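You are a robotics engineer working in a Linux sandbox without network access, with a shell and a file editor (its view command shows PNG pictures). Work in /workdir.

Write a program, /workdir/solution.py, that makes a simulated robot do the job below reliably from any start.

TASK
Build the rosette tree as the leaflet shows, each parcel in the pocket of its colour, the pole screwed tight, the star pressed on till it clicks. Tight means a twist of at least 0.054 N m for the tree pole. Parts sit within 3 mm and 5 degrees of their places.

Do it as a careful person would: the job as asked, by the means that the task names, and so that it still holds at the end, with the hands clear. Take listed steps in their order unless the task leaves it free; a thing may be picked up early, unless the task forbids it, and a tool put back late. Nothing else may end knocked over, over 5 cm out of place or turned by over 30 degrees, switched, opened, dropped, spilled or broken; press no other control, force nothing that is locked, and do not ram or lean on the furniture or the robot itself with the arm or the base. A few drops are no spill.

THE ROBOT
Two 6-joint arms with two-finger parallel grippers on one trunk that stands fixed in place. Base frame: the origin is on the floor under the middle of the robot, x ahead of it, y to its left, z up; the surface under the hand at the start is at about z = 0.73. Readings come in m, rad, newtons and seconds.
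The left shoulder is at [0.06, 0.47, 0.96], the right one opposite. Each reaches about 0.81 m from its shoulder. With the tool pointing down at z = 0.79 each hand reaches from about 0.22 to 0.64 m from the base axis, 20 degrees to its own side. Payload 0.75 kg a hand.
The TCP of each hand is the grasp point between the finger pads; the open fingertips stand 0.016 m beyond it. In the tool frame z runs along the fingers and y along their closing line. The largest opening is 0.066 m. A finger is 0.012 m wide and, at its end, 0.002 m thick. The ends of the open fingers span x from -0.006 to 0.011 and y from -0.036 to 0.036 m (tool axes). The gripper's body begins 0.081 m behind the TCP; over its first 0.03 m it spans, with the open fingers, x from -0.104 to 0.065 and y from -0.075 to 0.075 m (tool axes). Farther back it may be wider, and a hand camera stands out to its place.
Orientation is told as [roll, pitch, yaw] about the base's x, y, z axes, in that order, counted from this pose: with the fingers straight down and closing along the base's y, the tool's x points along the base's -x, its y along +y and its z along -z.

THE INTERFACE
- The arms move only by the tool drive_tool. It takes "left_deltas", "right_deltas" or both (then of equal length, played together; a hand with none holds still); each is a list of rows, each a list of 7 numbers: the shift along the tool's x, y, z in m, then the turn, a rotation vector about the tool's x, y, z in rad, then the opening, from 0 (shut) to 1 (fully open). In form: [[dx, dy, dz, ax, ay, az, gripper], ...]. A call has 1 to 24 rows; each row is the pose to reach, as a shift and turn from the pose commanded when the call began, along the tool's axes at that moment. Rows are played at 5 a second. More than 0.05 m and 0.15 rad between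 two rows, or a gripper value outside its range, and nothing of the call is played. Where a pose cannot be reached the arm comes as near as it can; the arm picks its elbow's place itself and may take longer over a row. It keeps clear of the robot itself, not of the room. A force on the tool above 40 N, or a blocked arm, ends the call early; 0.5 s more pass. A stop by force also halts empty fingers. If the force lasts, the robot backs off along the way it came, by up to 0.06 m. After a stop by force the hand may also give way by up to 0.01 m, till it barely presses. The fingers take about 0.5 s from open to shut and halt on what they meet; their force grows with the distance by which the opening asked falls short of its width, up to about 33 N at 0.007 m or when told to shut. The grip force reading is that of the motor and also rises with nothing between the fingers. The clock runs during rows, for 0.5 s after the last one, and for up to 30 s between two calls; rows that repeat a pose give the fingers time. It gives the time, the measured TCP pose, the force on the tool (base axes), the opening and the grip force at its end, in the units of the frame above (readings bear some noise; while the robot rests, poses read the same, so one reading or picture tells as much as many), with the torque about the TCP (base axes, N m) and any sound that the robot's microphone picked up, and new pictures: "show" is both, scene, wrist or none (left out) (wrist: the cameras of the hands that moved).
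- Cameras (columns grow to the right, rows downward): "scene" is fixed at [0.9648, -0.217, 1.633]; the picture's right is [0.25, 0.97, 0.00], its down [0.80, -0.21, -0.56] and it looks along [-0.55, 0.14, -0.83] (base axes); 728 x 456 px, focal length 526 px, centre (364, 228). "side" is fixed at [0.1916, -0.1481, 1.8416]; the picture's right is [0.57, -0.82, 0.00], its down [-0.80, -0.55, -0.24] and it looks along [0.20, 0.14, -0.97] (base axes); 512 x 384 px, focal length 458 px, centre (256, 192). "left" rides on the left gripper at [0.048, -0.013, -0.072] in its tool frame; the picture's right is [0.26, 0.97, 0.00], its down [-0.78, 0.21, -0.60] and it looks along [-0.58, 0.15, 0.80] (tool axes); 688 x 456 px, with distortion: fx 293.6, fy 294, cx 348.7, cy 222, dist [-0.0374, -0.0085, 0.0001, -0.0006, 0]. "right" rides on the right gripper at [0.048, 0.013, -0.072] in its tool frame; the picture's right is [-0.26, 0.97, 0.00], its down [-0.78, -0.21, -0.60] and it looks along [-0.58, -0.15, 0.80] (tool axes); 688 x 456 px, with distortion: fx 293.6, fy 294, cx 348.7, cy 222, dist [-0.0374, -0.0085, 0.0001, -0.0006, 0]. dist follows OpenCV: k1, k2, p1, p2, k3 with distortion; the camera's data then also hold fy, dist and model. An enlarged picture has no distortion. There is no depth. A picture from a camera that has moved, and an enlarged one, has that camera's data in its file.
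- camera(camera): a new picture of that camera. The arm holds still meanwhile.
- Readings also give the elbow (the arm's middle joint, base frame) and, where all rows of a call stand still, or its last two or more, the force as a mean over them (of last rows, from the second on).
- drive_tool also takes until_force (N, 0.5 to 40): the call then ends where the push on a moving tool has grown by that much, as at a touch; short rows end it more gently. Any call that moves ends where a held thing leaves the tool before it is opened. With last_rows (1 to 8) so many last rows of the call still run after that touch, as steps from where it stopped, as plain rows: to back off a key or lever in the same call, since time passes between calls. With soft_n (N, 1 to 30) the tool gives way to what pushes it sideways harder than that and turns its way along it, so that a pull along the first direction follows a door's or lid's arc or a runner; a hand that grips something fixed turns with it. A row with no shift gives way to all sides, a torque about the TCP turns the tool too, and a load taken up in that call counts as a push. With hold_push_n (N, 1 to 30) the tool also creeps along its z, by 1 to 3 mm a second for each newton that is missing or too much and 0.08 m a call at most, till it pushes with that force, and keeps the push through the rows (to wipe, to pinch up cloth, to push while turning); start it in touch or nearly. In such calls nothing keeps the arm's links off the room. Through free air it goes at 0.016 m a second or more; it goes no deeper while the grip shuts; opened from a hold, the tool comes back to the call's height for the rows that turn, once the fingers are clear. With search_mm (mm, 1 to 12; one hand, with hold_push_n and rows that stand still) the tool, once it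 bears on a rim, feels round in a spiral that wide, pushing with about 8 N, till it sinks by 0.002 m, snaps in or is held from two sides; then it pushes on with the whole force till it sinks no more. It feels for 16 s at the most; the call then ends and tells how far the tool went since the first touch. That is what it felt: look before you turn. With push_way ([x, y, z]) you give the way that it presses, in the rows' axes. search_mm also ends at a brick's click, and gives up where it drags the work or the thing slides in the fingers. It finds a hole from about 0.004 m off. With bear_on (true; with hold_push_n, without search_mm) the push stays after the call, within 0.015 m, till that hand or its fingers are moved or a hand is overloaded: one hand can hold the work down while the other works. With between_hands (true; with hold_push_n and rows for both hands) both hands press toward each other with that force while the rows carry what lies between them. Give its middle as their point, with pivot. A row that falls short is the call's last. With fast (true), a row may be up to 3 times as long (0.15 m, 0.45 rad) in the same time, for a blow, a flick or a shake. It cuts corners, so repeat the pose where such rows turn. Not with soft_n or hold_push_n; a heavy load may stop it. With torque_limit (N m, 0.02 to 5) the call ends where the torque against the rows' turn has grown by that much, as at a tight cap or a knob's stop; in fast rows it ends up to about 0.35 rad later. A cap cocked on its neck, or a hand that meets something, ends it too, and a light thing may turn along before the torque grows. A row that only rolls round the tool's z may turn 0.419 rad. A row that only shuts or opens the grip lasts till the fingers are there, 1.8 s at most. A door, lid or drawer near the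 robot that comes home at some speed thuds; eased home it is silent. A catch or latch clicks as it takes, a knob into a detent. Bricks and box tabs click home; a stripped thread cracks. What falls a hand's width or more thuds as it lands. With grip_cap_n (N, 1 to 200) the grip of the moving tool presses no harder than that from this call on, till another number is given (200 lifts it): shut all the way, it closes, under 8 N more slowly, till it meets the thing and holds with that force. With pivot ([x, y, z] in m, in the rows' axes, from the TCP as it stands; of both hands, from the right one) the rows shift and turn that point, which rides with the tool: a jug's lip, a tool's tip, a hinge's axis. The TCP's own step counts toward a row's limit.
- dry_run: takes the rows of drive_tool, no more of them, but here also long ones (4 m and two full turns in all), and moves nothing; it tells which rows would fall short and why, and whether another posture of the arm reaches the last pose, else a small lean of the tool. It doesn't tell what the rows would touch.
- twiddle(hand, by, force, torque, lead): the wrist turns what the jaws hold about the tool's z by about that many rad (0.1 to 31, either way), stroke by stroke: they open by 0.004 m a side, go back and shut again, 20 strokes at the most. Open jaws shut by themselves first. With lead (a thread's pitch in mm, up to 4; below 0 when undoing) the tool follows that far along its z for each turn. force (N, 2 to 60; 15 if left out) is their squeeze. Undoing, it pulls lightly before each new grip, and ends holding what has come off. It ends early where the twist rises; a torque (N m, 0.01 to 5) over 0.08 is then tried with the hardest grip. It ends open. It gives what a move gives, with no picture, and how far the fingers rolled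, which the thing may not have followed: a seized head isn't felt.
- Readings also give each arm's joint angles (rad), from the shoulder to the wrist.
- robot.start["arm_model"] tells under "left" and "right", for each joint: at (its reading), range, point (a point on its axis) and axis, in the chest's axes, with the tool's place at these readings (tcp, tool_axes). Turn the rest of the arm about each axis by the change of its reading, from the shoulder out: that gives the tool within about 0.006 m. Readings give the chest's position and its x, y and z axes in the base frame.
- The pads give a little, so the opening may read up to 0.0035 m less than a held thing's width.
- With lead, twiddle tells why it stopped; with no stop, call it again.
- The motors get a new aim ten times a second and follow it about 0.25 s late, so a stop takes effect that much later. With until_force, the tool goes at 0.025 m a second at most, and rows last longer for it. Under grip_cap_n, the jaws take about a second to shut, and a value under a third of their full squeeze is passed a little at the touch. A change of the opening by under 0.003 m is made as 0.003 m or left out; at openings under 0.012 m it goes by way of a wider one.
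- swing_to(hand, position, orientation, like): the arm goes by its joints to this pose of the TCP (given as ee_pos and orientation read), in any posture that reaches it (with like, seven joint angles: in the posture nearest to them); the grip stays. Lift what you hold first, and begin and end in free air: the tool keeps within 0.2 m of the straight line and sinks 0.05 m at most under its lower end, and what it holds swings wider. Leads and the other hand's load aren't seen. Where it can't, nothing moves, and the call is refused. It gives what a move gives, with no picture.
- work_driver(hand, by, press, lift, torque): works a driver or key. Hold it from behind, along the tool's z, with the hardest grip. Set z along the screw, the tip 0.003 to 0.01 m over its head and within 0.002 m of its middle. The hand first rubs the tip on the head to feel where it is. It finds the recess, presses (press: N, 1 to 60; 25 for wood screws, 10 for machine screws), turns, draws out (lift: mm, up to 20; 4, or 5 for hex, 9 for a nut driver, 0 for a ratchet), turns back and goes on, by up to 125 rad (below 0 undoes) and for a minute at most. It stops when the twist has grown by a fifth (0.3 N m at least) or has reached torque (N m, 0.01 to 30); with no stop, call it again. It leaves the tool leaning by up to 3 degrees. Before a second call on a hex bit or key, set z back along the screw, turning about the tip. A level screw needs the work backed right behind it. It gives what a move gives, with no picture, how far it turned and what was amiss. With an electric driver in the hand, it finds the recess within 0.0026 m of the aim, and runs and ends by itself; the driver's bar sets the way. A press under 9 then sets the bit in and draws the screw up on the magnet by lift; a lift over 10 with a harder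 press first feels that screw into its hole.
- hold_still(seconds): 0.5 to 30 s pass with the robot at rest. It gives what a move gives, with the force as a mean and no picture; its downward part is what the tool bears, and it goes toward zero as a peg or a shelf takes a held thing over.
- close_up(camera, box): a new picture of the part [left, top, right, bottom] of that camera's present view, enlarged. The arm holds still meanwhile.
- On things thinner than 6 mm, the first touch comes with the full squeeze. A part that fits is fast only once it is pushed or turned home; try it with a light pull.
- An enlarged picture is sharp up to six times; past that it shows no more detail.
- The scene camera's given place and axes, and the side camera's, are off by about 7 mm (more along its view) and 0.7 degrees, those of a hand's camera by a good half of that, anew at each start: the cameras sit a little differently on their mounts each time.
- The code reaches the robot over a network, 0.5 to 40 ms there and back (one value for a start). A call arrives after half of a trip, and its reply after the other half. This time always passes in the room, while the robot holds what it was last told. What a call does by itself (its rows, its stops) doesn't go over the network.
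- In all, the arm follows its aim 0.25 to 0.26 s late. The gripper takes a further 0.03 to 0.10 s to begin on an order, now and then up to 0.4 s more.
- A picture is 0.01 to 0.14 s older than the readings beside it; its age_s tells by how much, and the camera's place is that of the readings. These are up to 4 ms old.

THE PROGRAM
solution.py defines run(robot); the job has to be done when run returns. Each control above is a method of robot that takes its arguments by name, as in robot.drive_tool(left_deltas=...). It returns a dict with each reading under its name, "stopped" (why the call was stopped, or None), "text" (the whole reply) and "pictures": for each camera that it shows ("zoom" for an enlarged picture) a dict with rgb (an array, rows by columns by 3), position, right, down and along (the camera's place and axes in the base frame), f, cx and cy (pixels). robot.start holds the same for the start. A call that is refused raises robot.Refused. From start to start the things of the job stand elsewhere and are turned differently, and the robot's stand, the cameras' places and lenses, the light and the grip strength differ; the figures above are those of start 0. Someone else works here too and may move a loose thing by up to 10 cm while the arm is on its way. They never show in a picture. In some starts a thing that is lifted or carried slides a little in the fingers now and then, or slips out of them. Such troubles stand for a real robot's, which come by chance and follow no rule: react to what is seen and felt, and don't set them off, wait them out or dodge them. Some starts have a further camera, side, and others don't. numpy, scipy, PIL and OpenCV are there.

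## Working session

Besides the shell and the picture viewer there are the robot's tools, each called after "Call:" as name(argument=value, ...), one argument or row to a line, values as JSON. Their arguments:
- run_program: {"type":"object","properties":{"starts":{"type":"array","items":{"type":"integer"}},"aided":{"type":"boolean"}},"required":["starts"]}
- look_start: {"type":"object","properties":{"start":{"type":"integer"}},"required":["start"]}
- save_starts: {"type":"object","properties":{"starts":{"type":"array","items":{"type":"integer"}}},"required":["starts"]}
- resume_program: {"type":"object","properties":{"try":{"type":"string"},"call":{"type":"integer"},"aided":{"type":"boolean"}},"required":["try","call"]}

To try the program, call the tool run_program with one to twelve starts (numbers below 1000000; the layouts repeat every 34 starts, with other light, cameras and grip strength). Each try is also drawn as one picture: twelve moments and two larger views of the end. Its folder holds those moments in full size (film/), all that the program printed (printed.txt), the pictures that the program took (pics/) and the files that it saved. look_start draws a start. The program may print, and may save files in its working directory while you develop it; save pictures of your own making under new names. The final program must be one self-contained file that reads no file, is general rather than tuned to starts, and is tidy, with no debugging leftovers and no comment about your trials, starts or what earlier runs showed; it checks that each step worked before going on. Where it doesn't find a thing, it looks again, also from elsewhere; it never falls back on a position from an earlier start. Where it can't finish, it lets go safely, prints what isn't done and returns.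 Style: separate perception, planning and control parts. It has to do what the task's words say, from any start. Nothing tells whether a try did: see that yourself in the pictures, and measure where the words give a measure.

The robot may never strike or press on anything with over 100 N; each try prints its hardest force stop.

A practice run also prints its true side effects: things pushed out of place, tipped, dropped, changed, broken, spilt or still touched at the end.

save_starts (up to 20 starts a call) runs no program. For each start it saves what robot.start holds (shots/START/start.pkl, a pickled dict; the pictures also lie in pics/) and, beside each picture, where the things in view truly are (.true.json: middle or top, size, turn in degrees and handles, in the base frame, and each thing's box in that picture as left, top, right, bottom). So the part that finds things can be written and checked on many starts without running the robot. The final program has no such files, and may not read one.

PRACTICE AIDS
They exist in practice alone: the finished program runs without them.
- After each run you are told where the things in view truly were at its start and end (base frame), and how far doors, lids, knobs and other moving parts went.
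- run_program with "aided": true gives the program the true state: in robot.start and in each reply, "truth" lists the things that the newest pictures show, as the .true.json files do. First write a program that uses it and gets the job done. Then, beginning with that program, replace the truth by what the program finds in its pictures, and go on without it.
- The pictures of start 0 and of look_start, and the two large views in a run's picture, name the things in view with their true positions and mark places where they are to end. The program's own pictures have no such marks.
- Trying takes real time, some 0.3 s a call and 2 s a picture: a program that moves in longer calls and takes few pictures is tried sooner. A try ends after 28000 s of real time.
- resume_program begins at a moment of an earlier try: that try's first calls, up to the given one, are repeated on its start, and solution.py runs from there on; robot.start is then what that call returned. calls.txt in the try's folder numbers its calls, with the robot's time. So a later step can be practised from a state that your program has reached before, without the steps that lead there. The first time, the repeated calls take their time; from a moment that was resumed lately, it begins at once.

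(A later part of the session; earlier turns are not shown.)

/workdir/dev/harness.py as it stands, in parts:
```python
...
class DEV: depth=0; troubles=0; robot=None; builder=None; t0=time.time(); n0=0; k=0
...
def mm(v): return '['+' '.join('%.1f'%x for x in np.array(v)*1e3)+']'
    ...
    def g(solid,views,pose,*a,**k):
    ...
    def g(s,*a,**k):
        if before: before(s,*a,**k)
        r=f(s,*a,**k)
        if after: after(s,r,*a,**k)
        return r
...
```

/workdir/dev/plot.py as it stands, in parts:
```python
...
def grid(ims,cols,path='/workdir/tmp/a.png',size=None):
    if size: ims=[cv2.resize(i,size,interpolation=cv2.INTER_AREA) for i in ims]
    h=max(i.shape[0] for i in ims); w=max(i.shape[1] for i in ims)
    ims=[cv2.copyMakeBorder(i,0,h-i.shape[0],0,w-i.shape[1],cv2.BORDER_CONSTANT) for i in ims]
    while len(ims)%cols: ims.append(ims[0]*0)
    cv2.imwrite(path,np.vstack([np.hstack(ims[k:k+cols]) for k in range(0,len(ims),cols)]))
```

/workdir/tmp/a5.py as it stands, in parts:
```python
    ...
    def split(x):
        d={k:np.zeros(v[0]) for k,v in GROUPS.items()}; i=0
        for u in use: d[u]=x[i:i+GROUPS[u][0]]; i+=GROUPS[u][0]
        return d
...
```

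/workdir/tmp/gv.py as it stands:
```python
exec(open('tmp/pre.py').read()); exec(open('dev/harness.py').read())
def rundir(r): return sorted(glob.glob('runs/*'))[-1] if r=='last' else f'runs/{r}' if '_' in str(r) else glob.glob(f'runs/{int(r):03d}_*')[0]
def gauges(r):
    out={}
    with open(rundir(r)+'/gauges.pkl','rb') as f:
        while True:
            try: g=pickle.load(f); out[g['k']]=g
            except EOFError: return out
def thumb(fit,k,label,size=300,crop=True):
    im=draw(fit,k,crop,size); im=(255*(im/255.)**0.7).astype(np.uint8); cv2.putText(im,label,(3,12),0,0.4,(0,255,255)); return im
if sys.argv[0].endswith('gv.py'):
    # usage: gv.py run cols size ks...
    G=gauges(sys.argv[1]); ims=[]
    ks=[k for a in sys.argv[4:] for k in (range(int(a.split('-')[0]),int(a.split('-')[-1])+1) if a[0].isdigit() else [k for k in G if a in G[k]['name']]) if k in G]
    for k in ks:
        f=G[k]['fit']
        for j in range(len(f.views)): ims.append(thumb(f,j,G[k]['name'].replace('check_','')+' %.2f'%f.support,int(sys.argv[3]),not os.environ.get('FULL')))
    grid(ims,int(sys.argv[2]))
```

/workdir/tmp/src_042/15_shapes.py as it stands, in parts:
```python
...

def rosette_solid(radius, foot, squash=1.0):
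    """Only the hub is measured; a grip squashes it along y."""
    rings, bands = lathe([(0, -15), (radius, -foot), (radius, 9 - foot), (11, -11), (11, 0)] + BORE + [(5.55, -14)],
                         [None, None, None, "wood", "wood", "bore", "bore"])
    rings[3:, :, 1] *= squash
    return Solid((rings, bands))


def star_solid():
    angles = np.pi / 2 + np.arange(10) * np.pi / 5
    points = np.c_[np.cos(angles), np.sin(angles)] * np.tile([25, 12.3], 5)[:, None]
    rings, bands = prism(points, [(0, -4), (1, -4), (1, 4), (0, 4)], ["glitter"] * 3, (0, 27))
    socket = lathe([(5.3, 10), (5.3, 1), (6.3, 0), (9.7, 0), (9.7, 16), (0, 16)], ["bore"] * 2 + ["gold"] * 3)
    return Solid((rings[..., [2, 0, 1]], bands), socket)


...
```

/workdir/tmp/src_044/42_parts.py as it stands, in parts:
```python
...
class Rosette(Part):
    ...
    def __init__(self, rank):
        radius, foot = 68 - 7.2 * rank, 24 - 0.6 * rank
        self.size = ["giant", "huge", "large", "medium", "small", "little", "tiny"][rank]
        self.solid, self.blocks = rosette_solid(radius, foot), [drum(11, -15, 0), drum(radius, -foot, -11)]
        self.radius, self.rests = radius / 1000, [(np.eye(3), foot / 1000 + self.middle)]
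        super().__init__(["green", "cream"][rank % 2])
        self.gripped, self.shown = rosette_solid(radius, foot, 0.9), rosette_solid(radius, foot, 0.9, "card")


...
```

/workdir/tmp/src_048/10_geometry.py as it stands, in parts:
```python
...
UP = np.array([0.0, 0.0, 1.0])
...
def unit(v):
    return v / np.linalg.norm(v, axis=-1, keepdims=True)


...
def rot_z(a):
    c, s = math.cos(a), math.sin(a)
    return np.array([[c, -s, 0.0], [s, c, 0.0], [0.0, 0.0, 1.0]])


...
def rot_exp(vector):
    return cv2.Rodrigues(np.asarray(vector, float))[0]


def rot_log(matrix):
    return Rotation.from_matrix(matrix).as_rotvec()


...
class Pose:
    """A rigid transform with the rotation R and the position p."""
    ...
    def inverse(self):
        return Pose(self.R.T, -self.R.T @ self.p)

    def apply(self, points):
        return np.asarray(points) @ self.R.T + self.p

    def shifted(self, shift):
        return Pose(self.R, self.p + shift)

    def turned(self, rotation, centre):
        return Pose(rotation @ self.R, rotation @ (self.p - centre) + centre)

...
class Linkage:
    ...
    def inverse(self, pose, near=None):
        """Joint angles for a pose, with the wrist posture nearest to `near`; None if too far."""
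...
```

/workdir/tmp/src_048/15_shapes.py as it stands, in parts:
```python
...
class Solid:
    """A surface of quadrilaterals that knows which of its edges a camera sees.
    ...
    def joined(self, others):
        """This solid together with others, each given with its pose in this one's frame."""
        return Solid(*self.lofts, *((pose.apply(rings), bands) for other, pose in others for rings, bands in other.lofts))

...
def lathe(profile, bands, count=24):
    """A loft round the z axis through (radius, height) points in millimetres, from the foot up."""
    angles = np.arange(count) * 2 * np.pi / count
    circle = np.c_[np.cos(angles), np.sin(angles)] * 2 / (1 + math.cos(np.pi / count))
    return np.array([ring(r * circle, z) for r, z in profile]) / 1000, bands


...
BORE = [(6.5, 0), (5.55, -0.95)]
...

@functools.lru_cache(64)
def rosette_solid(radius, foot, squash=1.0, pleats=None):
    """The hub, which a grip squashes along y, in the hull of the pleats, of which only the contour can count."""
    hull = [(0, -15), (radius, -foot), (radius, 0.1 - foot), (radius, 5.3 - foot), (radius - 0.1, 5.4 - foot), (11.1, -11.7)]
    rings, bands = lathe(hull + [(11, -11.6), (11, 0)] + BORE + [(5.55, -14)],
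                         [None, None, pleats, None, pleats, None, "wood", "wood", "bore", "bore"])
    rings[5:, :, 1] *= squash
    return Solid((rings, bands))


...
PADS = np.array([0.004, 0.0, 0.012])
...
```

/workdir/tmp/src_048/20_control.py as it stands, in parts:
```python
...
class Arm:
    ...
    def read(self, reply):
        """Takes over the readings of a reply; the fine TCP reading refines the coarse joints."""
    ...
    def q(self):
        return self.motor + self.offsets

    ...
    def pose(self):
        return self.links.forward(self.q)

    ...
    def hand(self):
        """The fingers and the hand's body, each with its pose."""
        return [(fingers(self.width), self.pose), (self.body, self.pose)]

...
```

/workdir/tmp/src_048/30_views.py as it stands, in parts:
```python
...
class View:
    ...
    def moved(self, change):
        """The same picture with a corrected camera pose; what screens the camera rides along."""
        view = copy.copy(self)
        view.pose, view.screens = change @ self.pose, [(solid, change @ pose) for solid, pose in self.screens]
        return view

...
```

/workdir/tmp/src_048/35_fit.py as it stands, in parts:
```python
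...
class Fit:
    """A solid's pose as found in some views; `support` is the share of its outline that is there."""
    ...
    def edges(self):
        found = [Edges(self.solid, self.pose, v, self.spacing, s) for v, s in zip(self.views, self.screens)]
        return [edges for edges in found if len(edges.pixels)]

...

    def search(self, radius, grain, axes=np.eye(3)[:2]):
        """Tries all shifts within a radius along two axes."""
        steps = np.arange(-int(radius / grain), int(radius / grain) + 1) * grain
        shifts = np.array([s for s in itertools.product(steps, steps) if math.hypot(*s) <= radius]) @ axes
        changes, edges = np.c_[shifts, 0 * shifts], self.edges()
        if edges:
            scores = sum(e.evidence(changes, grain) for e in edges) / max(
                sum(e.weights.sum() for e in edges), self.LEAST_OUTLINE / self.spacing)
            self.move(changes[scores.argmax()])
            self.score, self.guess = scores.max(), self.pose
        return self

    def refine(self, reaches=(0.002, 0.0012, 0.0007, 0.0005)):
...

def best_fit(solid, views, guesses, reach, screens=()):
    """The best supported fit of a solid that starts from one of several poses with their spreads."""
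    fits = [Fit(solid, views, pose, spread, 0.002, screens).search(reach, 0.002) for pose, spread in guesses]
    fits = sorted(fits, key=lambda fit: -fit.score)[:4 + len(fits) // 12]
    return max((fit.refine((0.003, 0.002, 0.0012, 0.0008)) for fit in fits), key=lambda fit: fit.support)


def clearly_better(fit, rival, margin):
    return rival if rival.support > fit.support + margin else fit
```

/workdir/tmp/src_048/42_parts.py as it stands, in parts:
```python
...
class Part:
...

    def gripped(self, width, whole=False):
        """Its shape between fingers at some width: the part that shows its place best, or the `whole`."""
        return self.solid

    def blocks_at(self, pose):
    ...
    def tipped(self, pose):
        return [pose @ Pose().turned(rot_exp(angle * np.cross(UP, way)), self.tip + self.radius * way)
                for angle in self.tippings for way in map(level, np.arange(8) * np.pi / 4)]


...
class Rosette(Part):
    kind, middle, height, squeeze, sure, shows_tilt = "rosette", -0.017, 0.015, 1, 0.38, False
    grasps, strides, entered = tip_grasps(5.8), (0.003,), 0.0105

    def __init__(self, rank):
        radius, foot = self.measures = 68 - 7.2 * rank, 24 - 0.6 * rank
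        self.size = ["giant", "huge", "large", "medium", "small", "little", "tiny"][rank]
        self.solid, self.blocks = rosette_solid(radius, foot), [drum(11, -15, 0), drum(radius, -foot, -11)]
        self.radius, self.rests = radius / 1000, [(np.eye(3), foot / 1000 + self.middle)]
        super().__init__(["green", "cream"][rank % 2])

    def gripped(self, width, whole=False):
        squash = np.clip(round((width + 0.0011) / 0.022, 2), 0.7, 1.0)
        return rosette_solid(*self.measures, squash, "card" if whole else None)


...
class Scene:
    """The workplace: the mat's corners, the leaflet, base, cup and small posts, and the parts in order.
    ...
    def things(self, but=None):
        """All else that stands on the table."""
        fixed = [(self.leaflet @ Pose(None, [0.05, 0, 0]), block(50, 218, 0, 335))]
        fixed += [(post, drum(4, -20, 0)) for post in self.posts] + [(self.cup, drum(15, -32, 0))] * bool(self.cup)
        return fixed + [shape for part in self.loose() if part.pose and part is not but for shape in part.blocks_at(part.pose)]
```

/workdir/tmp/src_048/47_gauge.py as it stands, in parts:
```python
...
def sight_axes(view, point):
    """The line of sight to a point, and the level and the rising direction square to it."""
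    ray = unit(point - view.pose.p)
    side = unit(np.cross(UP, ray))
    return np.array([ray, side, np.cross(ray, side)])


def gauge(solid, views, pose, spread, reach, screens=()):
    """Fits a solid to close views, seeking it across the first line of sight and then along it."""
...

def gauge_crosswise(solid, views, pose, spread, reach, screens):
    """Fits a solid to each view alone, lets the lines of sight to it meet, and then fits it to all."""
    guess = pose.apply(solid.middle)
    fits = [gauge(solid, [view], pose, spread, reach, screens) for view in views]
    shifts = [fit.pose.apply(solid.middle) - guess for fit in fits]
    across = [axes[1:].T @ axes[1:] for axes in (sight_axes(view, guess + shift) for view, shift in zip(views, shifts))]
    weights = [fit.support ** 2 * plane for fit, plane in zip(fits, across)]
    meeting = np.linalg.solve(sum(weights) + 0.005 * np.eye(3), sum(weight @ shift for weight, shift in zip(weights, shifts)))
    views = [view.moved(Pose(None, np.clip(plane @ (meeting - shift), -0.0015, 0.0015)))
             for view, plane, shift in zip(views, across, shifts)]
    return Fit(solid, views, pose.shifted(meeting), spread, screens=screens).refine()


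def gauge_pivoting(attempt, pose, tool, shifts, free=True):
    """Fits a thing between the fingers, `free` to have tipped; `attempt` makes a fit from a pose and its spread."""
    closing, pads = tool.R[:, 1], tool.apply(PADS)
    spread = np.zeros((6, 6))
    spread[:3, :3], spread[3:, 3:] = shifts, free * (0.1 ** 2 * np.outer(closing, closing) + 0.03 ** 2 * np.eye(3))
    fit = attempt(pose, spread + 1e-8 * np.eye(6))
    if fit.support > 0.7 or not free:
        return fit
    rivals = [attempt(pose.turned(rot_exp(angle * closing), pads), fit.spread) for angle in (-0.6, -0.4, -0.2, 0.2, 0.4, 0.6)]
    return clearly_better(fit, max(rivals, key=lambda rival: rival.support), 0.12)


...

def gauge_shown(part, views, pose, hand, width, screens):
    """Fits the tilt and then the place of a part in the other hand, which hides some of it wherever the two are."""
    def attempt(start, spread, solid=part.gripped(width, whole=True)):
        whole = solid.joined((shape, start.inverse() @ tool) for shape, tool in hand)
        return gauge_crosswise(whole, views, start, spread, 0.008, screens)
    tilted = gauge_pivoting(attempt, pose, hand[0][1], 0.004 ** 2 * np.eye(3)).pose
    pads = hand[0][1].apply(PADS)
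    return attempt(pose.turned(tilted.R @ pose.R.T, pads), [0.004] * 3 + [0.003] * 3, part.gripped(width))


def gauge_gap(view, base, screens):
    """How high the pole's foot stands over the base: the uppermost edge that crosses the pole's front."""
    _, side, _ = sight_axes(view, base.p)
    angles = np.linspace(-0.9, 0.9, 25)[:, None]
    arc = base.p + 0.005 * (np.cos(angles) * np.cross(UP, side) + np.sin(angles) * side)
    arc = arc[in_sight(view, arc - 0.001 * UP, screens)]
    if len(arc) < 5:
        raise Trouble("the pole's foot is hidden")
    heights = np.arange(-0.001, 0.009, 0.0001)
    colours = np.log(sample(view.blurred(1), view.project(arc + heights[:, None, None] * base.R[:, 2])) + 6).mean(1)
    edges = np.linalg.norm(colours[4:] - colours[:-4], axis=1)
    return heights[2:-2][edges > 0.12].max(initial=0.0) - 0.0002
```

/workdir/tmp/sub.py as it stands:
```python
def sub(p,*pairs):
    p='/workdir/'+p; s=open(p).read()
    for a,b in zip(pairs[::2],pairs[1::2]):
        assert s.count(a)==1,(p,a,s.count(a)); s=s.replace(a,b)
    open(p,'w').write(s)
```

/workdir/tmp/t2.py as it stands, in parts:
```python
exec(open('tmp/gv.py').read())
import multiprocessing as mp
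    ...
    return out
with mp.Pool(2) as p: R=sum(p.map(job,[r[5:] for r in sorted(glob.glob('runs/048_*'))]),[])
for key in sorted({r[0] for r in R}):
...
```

```bash
cd /workdir && cat > tmp/e.py <<'EOF'
exec(open('tmp/sub.py').read())
sub('src/15_shapes.py','''@functools.lru_cache(64)
def rosette_solid(radius, foot, squash=1.0, pleats=None):
    """The hub, which a grip squashes along y, in the hull of the pleats, of which only the contour can count."""
    hull = [(0, -15), (radius, -foot), (radius, 0.1 - foot), (radius, 5.3 - foot), (radius - 0.1, 5.4 - foot), (11.1, -11.7)]
    rings, bands = lathe(hull + [(11, -11.6), (11, 0)] + BORE + [(5.55, -14)],
                         [None, None, pleats, None, pleats, None, "wood", "wood", "bore", "bore"])
    rings[5:, :, 1] *= squash
    return Solid((rings, bands))
''','''def rosette_solid(radius, foot, squash=1.0):
    """The hub in the hull of the pleats, which only hides things. A grip squashes a rosette along y."""
    hull = [(0, -15), (radius, -foot), (radius, 5.4 - foot), (11.1, -11.7)]
    rings, bands = lathe(hull + [(11, -11.6), (11, 0)] + BORE + [(5.55, -14)], [None] * 4 + ["wood"] * 2 + ["bore"] * 2)
    return Solid((rings * [1, squash, 1], bands))


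def pleated_solid(radius, foot, count, squash, phase):
    """The hub and the zigzag rim of a rosette whose pleats are turned by a phase."""
    rim = [(radius - 0.2, -foot - 0.1), (radius, -foot), (radius - 0.2, 0.1 - foot)]
    rings, bands = lathe([(10.5, -15.1), *rim, (10.5, -14.9)], [None, "card", "card", None], 2 * count)
    rings[:, ::2, 2] += np.array([3.3, 5.5, 5.5, 5.5, 3.3])[:, None] / 1000
    hub = lathe([(5.55, -15), (11, -15), (11, 0)] + BORE + [(5.55, -15)], [None] + ["wood"] * 2 + ["bore"] * 2)
    return Solid(*((loft * [1, squash, 1], materials) for loft, materials in [(rings @ rot_z(phase).T, bands), hub]))
''')
sub('src/42_parts.py','''    def gripped(self, width, whole=False):
        """Its shape between fingers at some width: the part that shows its place best, or the `whole`."""''','''    def gripped(self, width):
        """Its shape between fingers at some width."""''',
'''    kind, middle, height, squeeze, sure, shows_tilt = "rosette", -0.017, 0.015, 1, 0.38, False''','''    kind, middle, height, squeeze, shows_tilt = "rosette", -0.017, 0.015, 1, False''',
'''        radius, foot = self.measures = 68 - 7.2 * rank, 24 - 0.6 * rank
''','''        radius, foot = 68 - 7.2 * rank, 24 - 0.6 * rank
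        self.measures, self.pleats, self.sure = (radius, 24.6 - 0.75 * rank), 27 - 3 * rank // 2, [0.38, 0.29][rank % 2]
''',
'''    def gripped(self, width, whole=False):
        squash = np.clip(round((width + 0.0011) / 0.022, 2), 0.7, 1.0)
        return rosette_solid(*self.measures, squash, "card" if whole else None)
''','''    def gripped(self, width, phase=None):
        """Its shape between fingers at some width; with the pleats, if their phase is given."""
        squash = np.interp(width, [0.015, 0.018, 0.022], [0.75, 0.9, 0.97])
        return rosette_solid(*self.measures, squash) if phase is None else pleated_solid(*self.measures, self.pleats, squash, phase)
''')
sub('src/35_fit.py','''    def search(self, radius, grain, axes=np.eye(3)[:2]):
        """Tries all shifts within a radius along two axes."""''','''    def search(self, radius, grain, axes=np.eye(3)[:2], turns=np.zeros((1, 3))):
        """Tries all shifts within a radius along two axes, each with some small turns."""''',
'''        changes, edges = np.c_[shifts, 0 * shifts], self.edges()''','''        changes, edges = np.c_[np.repeat(shifts, len(turns), 0), np.tile(turns, (len(shifts), 1))], self.edges()''')
s=open('src/47_gauge.py').read()
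a=s.index('def gauge_crosswise'); b=s.index('def gauge_pivoting')
s=s[:a]+'''def meeting(fits, pose, point):
    """From fits to one view each, how far a solid's point is from where the lines of sight meet, and how each one misses."""
    guess = pose.apply(point)
    shifts = [fit.pose.apply(point) - guess for fit in fits]
    across = [axes[1:].T @ axes[1:] for axes in (sight_axes(fit.views[0], fit.pose.apply(point)) for fit in fits)]
    weights = [fit.support ** 2 * plane for fit, plane in zip(fits, across)]
    met = np.linalg.solve(sum(weights) + 0.005 * np.eye(3), sum(weight @ shift for weight, shift in zip(weights, shifts)))
    return met, [plane @ (met - shift) for plane, shift in zip(across, shifts)]


def gauge_crosswise(solid, views, pose, spread, reach, screens):
    """Fits a solid to each view alone, lets the lines of sight to it meet, and then fits it to all."""
    shift, misses = meeting([gauge(solid, [view], pose, spread, reach, screens) for view in views], pose, solid.middle)
    views = [view.moved(Pose(None, np.clip(miss, -0.0015, 0.0015))) for view, miss in zip(views, misses)]
    return Fit(solid, views, pose.shifted(shift), spread, screens=screens).refine()


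'''+s[b:]
a=s.index('def gauge_shown'); b=s.index('def gauge_gap')
s=s[:a]+'''def gauge_rim(rosette, view, pose, tool, width, screens):
    """Fits a rosette in the other hand to one view, however its pleats are turned and it has tipped."""
    closing, axes, solid = tool.R[:, 1], sight_axes(view, pose.p)[1:], rosette.gripped(width, 0)
    spread, phases = [0.004] * 3 + [0.05, 0.05, 0.1], np.arange(-3, 3) * np.pi / 3 / rosette.pleats

    def attempt(angle):
        start = pose.turned(rot_exp(angle * closing), tool.apply(PADS))
        turns = [phase * start.R[:, 2] + more * closing for phase in phases for more in np.arange(-2, 3) * 0.04]
        return Fit(solid, [view], start, spread, 0.002, screens).search(0.009, 0.0015, axes, turns).refine((0.003, 0.002, 0.0012, 0.0008))
    fit = attempt(0)
    if fit.support < 0.65:
        fit = clearly_better(fit, max(map(attempt, (-0.4, -0.2, 0.2, 0.4)), key=lambda rival: rival.support), 0.08)
    phase = rot_log(pose.R.T @ fit.pose.R)[2]
    return Fit(rosette.gripped(width, phase), [view], fit.pose @ Pose(rot_z(-phase)), spread, screens=screens).refine()


def gauge_shown(part, views, pose, hand, width, screens):
    """The pose of a part in the other hand, which hides some of it wherever the two are, and the support for it."""
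    def attempt(start, spread):
        whole = part.solid.joined((shape, start.inverse() @ place) for shape, place in hand)
        return gauge_crosswise(whole, views, start, spread, 0.008, screens)

    tool = hand[0][1]
    if part.kind != "rosette":
        tilted = gauge_pivoting(attempt, pose, tool, 0.004 ** 2 * np.eye(3)).pose
        fit = attempt(pose.turned(tilted.R @ pose.R.T, tool.apply(PADS)), [0.004] * 3 + [0.003] * 3)
        return fit.pose, fit.support
    fits = [gauge_rim(part, view, pose, tool, width, [*screens, *hand]) for view in views]
    turn = np.mean([rot_log(fit.pose.R @ pose.R.T) for fit in fits], axis=0)
    shift, _ = meeting(fits, pose, part.tip)
    return pose.turned(rot_exp(turn), pose.apply(part.tip)).shifted(shift), min(fit.support for fit in fits)


'''+s[b:]
open('src/47_gauge.py','w').write(s)
EOF
python3 tmp/e.py && cat > tmp/ev_rim.py <<'EOF'
exec(open('tmp/gv.py').read())
import multiprocessing as mp
def part_of(name): return next(p for p in Scene().parts if p.name.replace(' ','_')==name)
_rim=gauge_rim; LAST=[]
def gauge_rim(*a):
    f=_rim(*a); LAST.append(f); return f
def one(job):
    r,k=job; g=G[r][k]; f=g['fit']; part=part_of(g['name'].split()[-1]); hand,width,screens=g['a']; pose=g['pose']; LAST.clear(); t=time.time()
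    p,sup=gauge_shown(part,f.views,pose,hand,width,screens)
    tool=hand[0][1]; ax=np.array([unit(np.cross(tool.R[:,1],UP)),tool.R[:,1],UP])
    d=p.apply(part.tip)-f.pose.apply(part.tip)
    if len(f.views)==1: a=sight_axes(f.views[0],p.p); d=a@d*[0,1,1]
    else: d=ax@d
    tl=lambda q:np.degrees(ax[:2]@np.cross(pose.R[:,2],q.R[:,2]))
    return dict(r=r,k=k,n=len(f.views),name=part.name,old=f.support,sup=[x.support for x in LAST],d=d*1e3,t_old=tl(f.pose),t_new=[tl(x.pose) for x in LAST],time=time.time()-t)
G={};jobs=[]
for r in sorted(glob.glob('runs/048_*')):
    r=r[5:]; G[r]={k:g for k,g in gauges(r).items() if g['f']=='gauge_shown' and 'rosette' in g['name']}
    jobs+=[(r,k) for k in G[r]]
with mp.Pool(2) as p: R=p.map(one,jobs)
pickle.dump(R,open('tmp/rim.pkl','wb'))
for n in (2,1):
    S=[x for x in R if x['n']==n]; sup=np.array([min(x['sup']) for x in S]); D=np.array([x['d'] for x in S])
    print('n',n,len(S),'sup pct',np.percentile(sup,[0,2,5,10,25,50,90]).round(2),'d median',np.median(D,0).round(2),'mad',np.median(np.abs(D-np.median(D,0)),0).round(2),'time',np.mean([x['time'] for x in S]).round(1))
    for x in S:
        if min(x['sup'])<0.5 or np.abs(x['d']).max()>1.6 or np.abs(np.array(x['t_new'])-x['t_old']).max()>4:
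            print(' ',x['r'][9:],x['k'],x['name'][:8],'old %.2f'%x['old'],np.round(x['sup'],2),'d',x['d'].round(1),'tilt',x['t_old'].round(0),np.round(x['t_new'],0).tolist())
EOF
time OMP_NUM_THREADS=1 python3 tmp/ev_rim.py
```

```text
n 2 79 sup pct [0.39 0.5  0.61 0.66 0.71 0.77 0.85] d median [ 0.02 -0.08  0.17] mad [0.07 0.34 0.19] time 0.6
  1 124 large gr old 0.64 [0.77 0.79] d [ 1.6  4.1 -0.1] tilt [ 1. -0.] [[0.0, 0.0], [0.0, 0.0]]
  10 65 giant gr old 0.63 [0.46 0.87] d [-0.1 -3.9 -0.2] tilt [0. 0.] [[1.0, -0.0], [-0.0, 0.0]]
  10 87 huge cre old 0.63 [0.77 0.89] d [0.1 0.2 1.6] tilt [ 0. -1.] [[0.0, -1.0], [0.0, -1.0]]
  12 90 giant gr old 0.93 [0.53 0.8 ] d [0.2 1.8 0.5] tilt [-1.  2.] [[0.0, 4.0], [0.0, 4.0]]
  14 154 medium c old 0.95 [0.39 0.79] d [-0.1  0.7  0. ] tilt [1. 0.] [[1.0, 3.0], [0.0, 0.0]]
n 1 372 sup pct [0.17 0.41 0.53 0.61 0.72 0.79 0.86] d median [0.   0.01 0.06] mad [0.   0.09 0.38] time 0.4
  1 80 giant gr old 0.60 [0.56] d [ 0.  -0.1 -1.2] tilt [-0. -2.] [[-5.0, -3.0]]
  1 108 huge cre old 0.60 [0.45] d [-0.  -0.2  1. ] tilt [-0.  1.] [[-1.0, 4.0]]
  1 109 huge cre old 0.53 [0.35] d [-0.  -0.2  1. ] tilt [-0.  1.] [[1.0, 2.0]]
  1 129 large gr old 0.66 [0.69] d [ 0.  -0.6  1.7] tilt [1. 2.] [[-1.0, 5.0]]
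  1 146 large gr old 0.25 [0.86] d [ 0.   6.2 -3.8] tilt [-1. 34.] [[-0.0, -0.0]]
  10 94 huge cre old 0.62 [0.4] d [ 0.  -0.3  1.2] tilt [0. 3.] [[7.0, 5.0]]
  10 172 little c old 0.61 [0.61] d [0.  0.6 0.6] tilt [ 0. -0.] [[-6.0, -3.0]]
  11 96 huge cre old 0.81 [0.43] d [-0.   1.5  0.1] tilt [-1.  2.] [[-1.0, 3.0]]
  11 134 medium c old 0.52 [0.76] d [-0.  -0.7 -1. ] tilt [-1.  1.] [[2.0, -4.0]]
  11 136 medium c old 0.70 [0.69] d [ 0.  -0.7 -2. ] tilt [ 1. -2.] [[1.0, -6.0]]
  11 180 little c old 0.54 [0.48] d [ 0.  -0.6  0.4] tilt [-0. -1.] [[1.0, -5.0]]
  11 201 tiny gre old 0.37 [0.69] d [ 0.   0.3 -1.6] tilt [ 0. -0.] [[1.0, -1.0]]
  12 81 giant gr old 0.60 [0.82] d [ 0.   0.  -1.8] tilt [-0.  2.] [[1.0, 2.0]]
  12 86 giant gr old 0.23 [0.78] d [ 0.  -6.7 -8.1] tilt [ 0. 35.] [[1.0, 4.0]]
  12 91 giant gr old 0.45 [0.38] d [0.  0.1 0.3] tilt [-0.  2.] [[-1.0, 4.0]]
  12 93 giant gr old 0.60 [0.37] d [0.  4.3 3.5] tilt [0. 1.] [[-3.0, 3.0]]
  12 112 huge cre old 0.77 [0.38] d [-0.   0.1  1.3] tilt [-1.  5.] [[1.0, 4.0]]
  12 152 medium c old 0.77 [0.81] d [ 0.   0.1 -1.1] tilt [ 3. -2.] [[-1.0, -2.0]]
  12 153 medium c old 0.60 [0.72] d [-0.   0.8 -2.4] tilt [-1.  2.] [[0.0, -4.0]]
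  12 154 medium c old 0.62 [0.29] d [-0.  -1.6  1.3] tilt [-1.  1.] [[6.0, 7.0]]
  12 155 medium c old 0.78 [0.46] d [-0.  -0.2  1.2] tilt [-2. -0.] [[8.0, -3.0]]
  12 171 small gr old 0.52 [0.8] d [ 0.   0.1 -2. ] tilt [-1. -1.] [[-1.0, -1.0]]
  12 213 tiny gre old 0.53 [0.88] d [0.  0.1 1.6] tilt [-0. -1.] [[-1.0, -1.0]]
  12 214 tiny gre old 0.57 [0.83] d [0.  0.1 2.2] tilt [-0. -1.] [[-0.0, -1.0]]
  12 215 tiny gre old 0.50 [0.65] d [0.  0.3 1.9] tilt [-0.  0.] [[-2.0, -2.0]]
  13 83 giant gr old 0.62 [0.66] d [ 0.  -0.1  1.6] tilt [-1.  2.] [[1.0, 1.0]]
  13 124 large gr old 0.48 [0.9] d [-0.  -3.1  0.2] tilt [  1. -10.] [[-0.0, 6.0]]
  14 119 huge cre old 0.60 [0.43] d [ 0.   0.7 -2.5] tilt [-0.  4.] [[-1.0, -3.0]]
  14 120 huge cre old 0.68 [0.49] d [ 0.   0.2 -0.5] tilt [-0.  4.] [[-2.0, 2.0]]
  14 155 medium c old 0.63 [0.79] d [-0.  -0.7 -0.4] tilt [ 1. -1.] [[0.0, -6.0]]
  14 158 medium c old 0.68 [0.67] d [-0.  -0.6 -1.8] tilt [1. 0.] [[-2.0, -3.0]]
  36 98 huge cre old 0.68 [0.7] d [-0.  -0.   1.8] tilt [1. 0.] [[-1.0, 1.0]]
  36 102 huge cre old 0.59 [0.6] d [ 0.  -0.4  0.4] tilt [-0. -0.] [[6.0, -0.0]]
  36 103 huge cre old 0.46 [0.68] d [ 0.  -0.6  0.5] tilt [ 1. -1.] [[8.0, -0.0]]
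  36 184 little c old 0.72 [0.54] d [ 0.   0.5 -0.1] tilt [-0. -3.] [[-5.0, -5.0]]
  39 101 huge cre old 0.45 [0.4] d [-0.  -0.4 -0. ] tilt [-0. -0.] [[-1.0, 2.0]]
  39 118 large gr old 0.60 [0.79] d [ 0.   0.2 -1. ] tilt [ 3. -0.] [[-2.0, 0.0]]
  39 120 large gr old 0.53 [0.43] d [-0.   0.4  0.4] tilt [1. 1.] [[-2.0, -1.0]]
  39 138 medium c old 0.47 [0.5] d [ 0.  -0.5  2.2] tilt [-1.  2.] [[1.0, -1.0]]
  39 142 medium c old 0.38 [0.72] d [ 0.  -0.4 -1.8] tilt [0. 1.] [[-0.0, 2.0]]
  39 143 medium c old 0.37 [0.43] d [-0.  -2.5 -0.8] tilt [-0.  1.] [[1.0, 3.0]]
  52 90 giant gr old 0.82 [0.61] d [ 0.  -0.4 -1.7] tilt [ 1. -2.] [[-0.0, -5.0]]
  52 125 huge cre old 0.27 [0.57] d [ 0.   0.1 -2.1] tilt [0. 0.] [[1.0, -0.0]]
  52 130 huge cre old 0.40 [0.46] d [ 0.  -0.8 -1.1] tilt [ 0. -1.] [[-1.0, 5.0]]
  52 160 large gr old 0.23 [0.85] d [-0.   0.   1.9] tilt [ 0. -1.] [[0.0, -5.0]]
  52 256 tiny gre old 0.47 [0.8] d [ 0.  -0.1  2.1] tilt [-0. -1.] [[-0.0, -0.0]]
  52 257 tiny gre old 0.53 [0.67] d [0.  0.4 0.8] tilt [-0. -1.] [[-2.0, -5.0]]
  6 82 giant gr old 0.55 [0.65] d [ 0.  -0.   1.8] tilt [ 0. -1.] [[-0.0, -0.0]]
  6 101 huge cre old 0.72 [0.17] d [-0.  -2.3 -0.3] tilt [-0.  0.] [[0.0, -0.0]]
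real	1m43.914s
user	3m10.156s
sys	0m2.654s
```

```bash
cd /workdir && cat > tmp/rv.py <<'EOF'
exec(open('tmp/gv.py').read())
def part_of(name): return next(p for p in Scene().parts if p.name.replace(' ','_')==name)
_rim=gauge_rim; LAST=[]
def gauge_rim(*a):
    f=_rim(*a); LAST.append(f); return f
ims=[]
for a in sys.argv[3:]:
    r,ks=a.split(':'); G=gauges(r)
    for k in ks.split(','):
        j=None
        if '.' in k: k,j=k.split('.'); j=int(j)
        g=G[int(k)]; LAST.clear(); gauge_shown(part_of(g['name'].split()[-1]),g['fit'].views,g['pose'],*g['a'])
        for i,f in enumerate(LAST):
            if j in(None,i): ims.append(thumb(f,0,f'{r[9:]} {k} %.2f w%.1f '%(f.support,g['a'][1]*1e3)+mm(sight_axes(f.views[0],f.pose.p)@(f.pose.p-g['pose'].p)),int(sys.argv[2]),False))
grid(ims,int(sys.argv[1]))
EOF
OMP_NUM_THREADS=1 python3 tmp/rv.py 3 520 048_start10:65.0,94 048_start14:154.0,119 048_start12:90.0,93,154 048_start6:101 048_start1:109 048_start39:143 048_start36:103 048_start11:96
```

```text
(no output)
```

View /workdir/tmp/a.png

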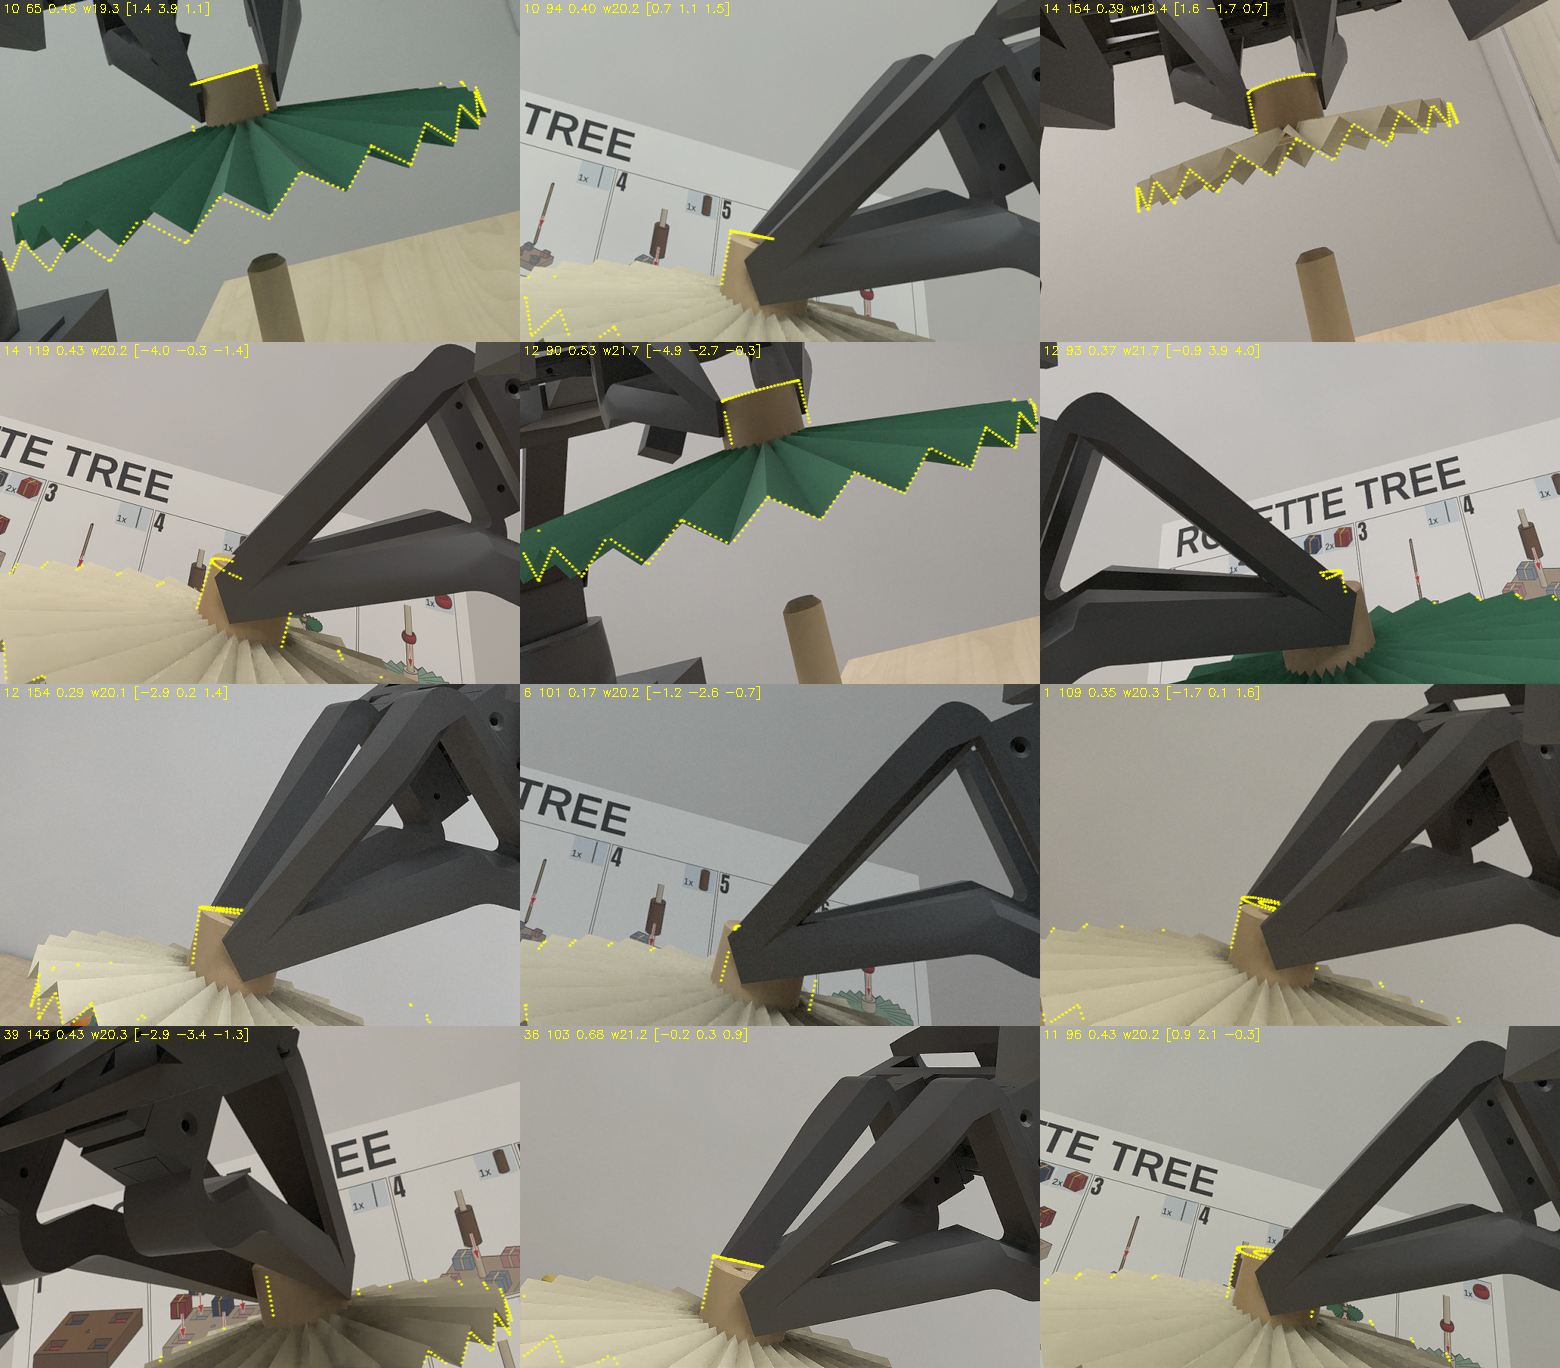

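```bash
cd /workdir && cat > tmp/e.py <<'EOF'
exec(open('tmp/sub.py').read())
s=open('src/47_gauge.py').read()
a=s.index('def gauge_rim'); b=s.index('def gauge_shown')
s=s[:a]+'''def gauge_rim(rosette, view, pose, tool, width, screens):
    """Fits a rosette in the other hand to one view, however its pleats are turned and it has tipped."""
    closing, axes, spread = tool.R[:, 1], sight_axes(view, pose.p), [0.005] * 3 + [0.04] * 3
    solids = [rosette.gripped(width, k * np.pi / 4 / rosette.pleats) for k in range(8)]

    def attempt(angle):
        start, turns = pose.turned(rot_exp(angle * closing), tool.apply(PADS)), np.outer(np.arange(-2, 3) * 0.04, closing)
        fits = [Fit(solid, [view], start.shifted(depth * axes[0]), spread, 0.002, screens).search(0.009, 0.0015, axes[1:], turns)
                for solid in solids for depth in (-0.005, 0, 0.005)]
        return best_refined(fits, 6)
    fit = attempt(0)
    if fit.support < 0.65:
        fit = clearly_better(fit, max(map(attempt, (-0.4, -0.2, 0.2, 0.4)), key=lambda rival: rival.support), 0.08)
    return Fit(fit.solid, [view], fit.pose, spread, screens=screens).refine()


'''+s[b:]
open('src/47_gauge.py','w').write(s)
sub('src/35_fit.py','''def best_fit(solid, views, guesses, reach, screens=()):''','''def best_refined(fits, count):
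    """The best supported fit among so many of those that have scored highest in their search."""
    fits = sorted(fits, key=lambda fit: -fit.score)[:count]
    return max((fit.refine((0.003, 0.002, 0.0012, 0.0008)) for fit in fits), key=lambda fit: fit.support)


def best_fit(solid, views, guesses, reach, screens=()):''','''    fits = sorted(fits, key=lambda fit: -fit.score)[:4 + len(fits) // 12]
    return max((fit.refine((0.003, 0.002, 0.0012, 0.0008)) for fit in fits), key=lambda fit: fit.support)
''','''    return best_refined(fits, 4 + len(fits) // 12)
''')
sub('src/42_parts.py','[0.015, 0.018, 0.022], [0.75, 0.9, 0.97]','[0.015, 0.018, 0.021], [0.75, 0.905, 0.94]')
EOF
python3 tmp/e.py && sed -i "s/and 'rosette' in g\['name'\]}/and 'rosette' in g['name'] and len(g['fit'].views)==2}/; s/for n in (2,1)/for n in (2,)/; s/<0.5 or np.abs(x\['d'\]).max()>1.6/<0.68 or np.abs(x['d']).max()>1.2/" tmp/ev_rim.py && time OMP_NUM_THREADS=1 python3 tmp/ev_rim.py
```

```text
n 2 79 sup pct [0.63 0.63 0.65 0.68 0.72 0.77 0.85] d median [ 0.01 -0.11  0.2 ] mad [0.07 0.33 0.16] time 2.7
  1 124 large gr old 0.64 [0.76 0.86] d [ 1.5  4.2 -0.1] tilt [ 1. -0.] [[0.0, 0.0], [0.0, 0.0]]
  10 87 huge cre old 0.63 [0.74 0.89] d [0.1 0.3 1.7] tilt [ 0. -1.] [[0.0, -1.0], [0.0, -1.0]]
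  10 130 medium c old 0.90 [0.89 0.64] d [-0.1  0.2 -0. ] tilt [1. 1.] [[1.0, 1.0], [1.0, 1.0]]
  11 132 medium c old 0.72 [0.76 0.79] d [-0.1 -1.2  0.1] tilt [-1. -0.] [[1.0, -0.0], [1.0, -0.0]]
  12 90 giant gr old 0.93 [0.66 0.7 ] d [-0.   0.2  0.1] tilt [-1.  2.] [[0.0, 3.0], [0.0, 4.0]]
  12 148 medium c old 0.66 [0.63 0.85] d [-0.1  0.1  0.2] tilt [ 1. -0.] [[0.0, 1.0], [-0.0, 0.0]]
  12 210 tiny gre old 0.82 [0.63 0.79] d [ 0.1  0.3 -0.1] tilt [ 0. -0.] [[1.0, -4.0], [-0.0, -1.0]]
  39 96 huge cre old 0.61 [0.64 0.86] d [ 0.   0.3 -0.1] tilt [-0. -1.] [[-0.0, -1.0], [-0.0, -1.0]]
  39 135 medium c old 0.98 [0.8  0.65] d [-0.1 -0.2 -0.3] tilt [ 1. -2.] [[0.0, -2.0], [0.0, -2.0]]
  52 129 huge cre old 0.95 [0.76 0.68] d [-0.3  2.1  0.2] tilt [-1.  1.] [[-0.0, 0.0], [-1.0, 1.0]]
  52 186 medium c old 0.87 [0.67 0.83] d [0.  0.2 0.1] tilt [-0.  0.] [[0.0, 0.0], [0.0, 0.0]]
real	1m51.532s
user	3m28.435s
sys	0m1.117s
```

```bash
cd /workdir && OMP_NUM_THREADS=1 python3 tmp/rv.py 2 750 048_start52:129,122.0 048_start11:132.0
```

```text
(no output)
```

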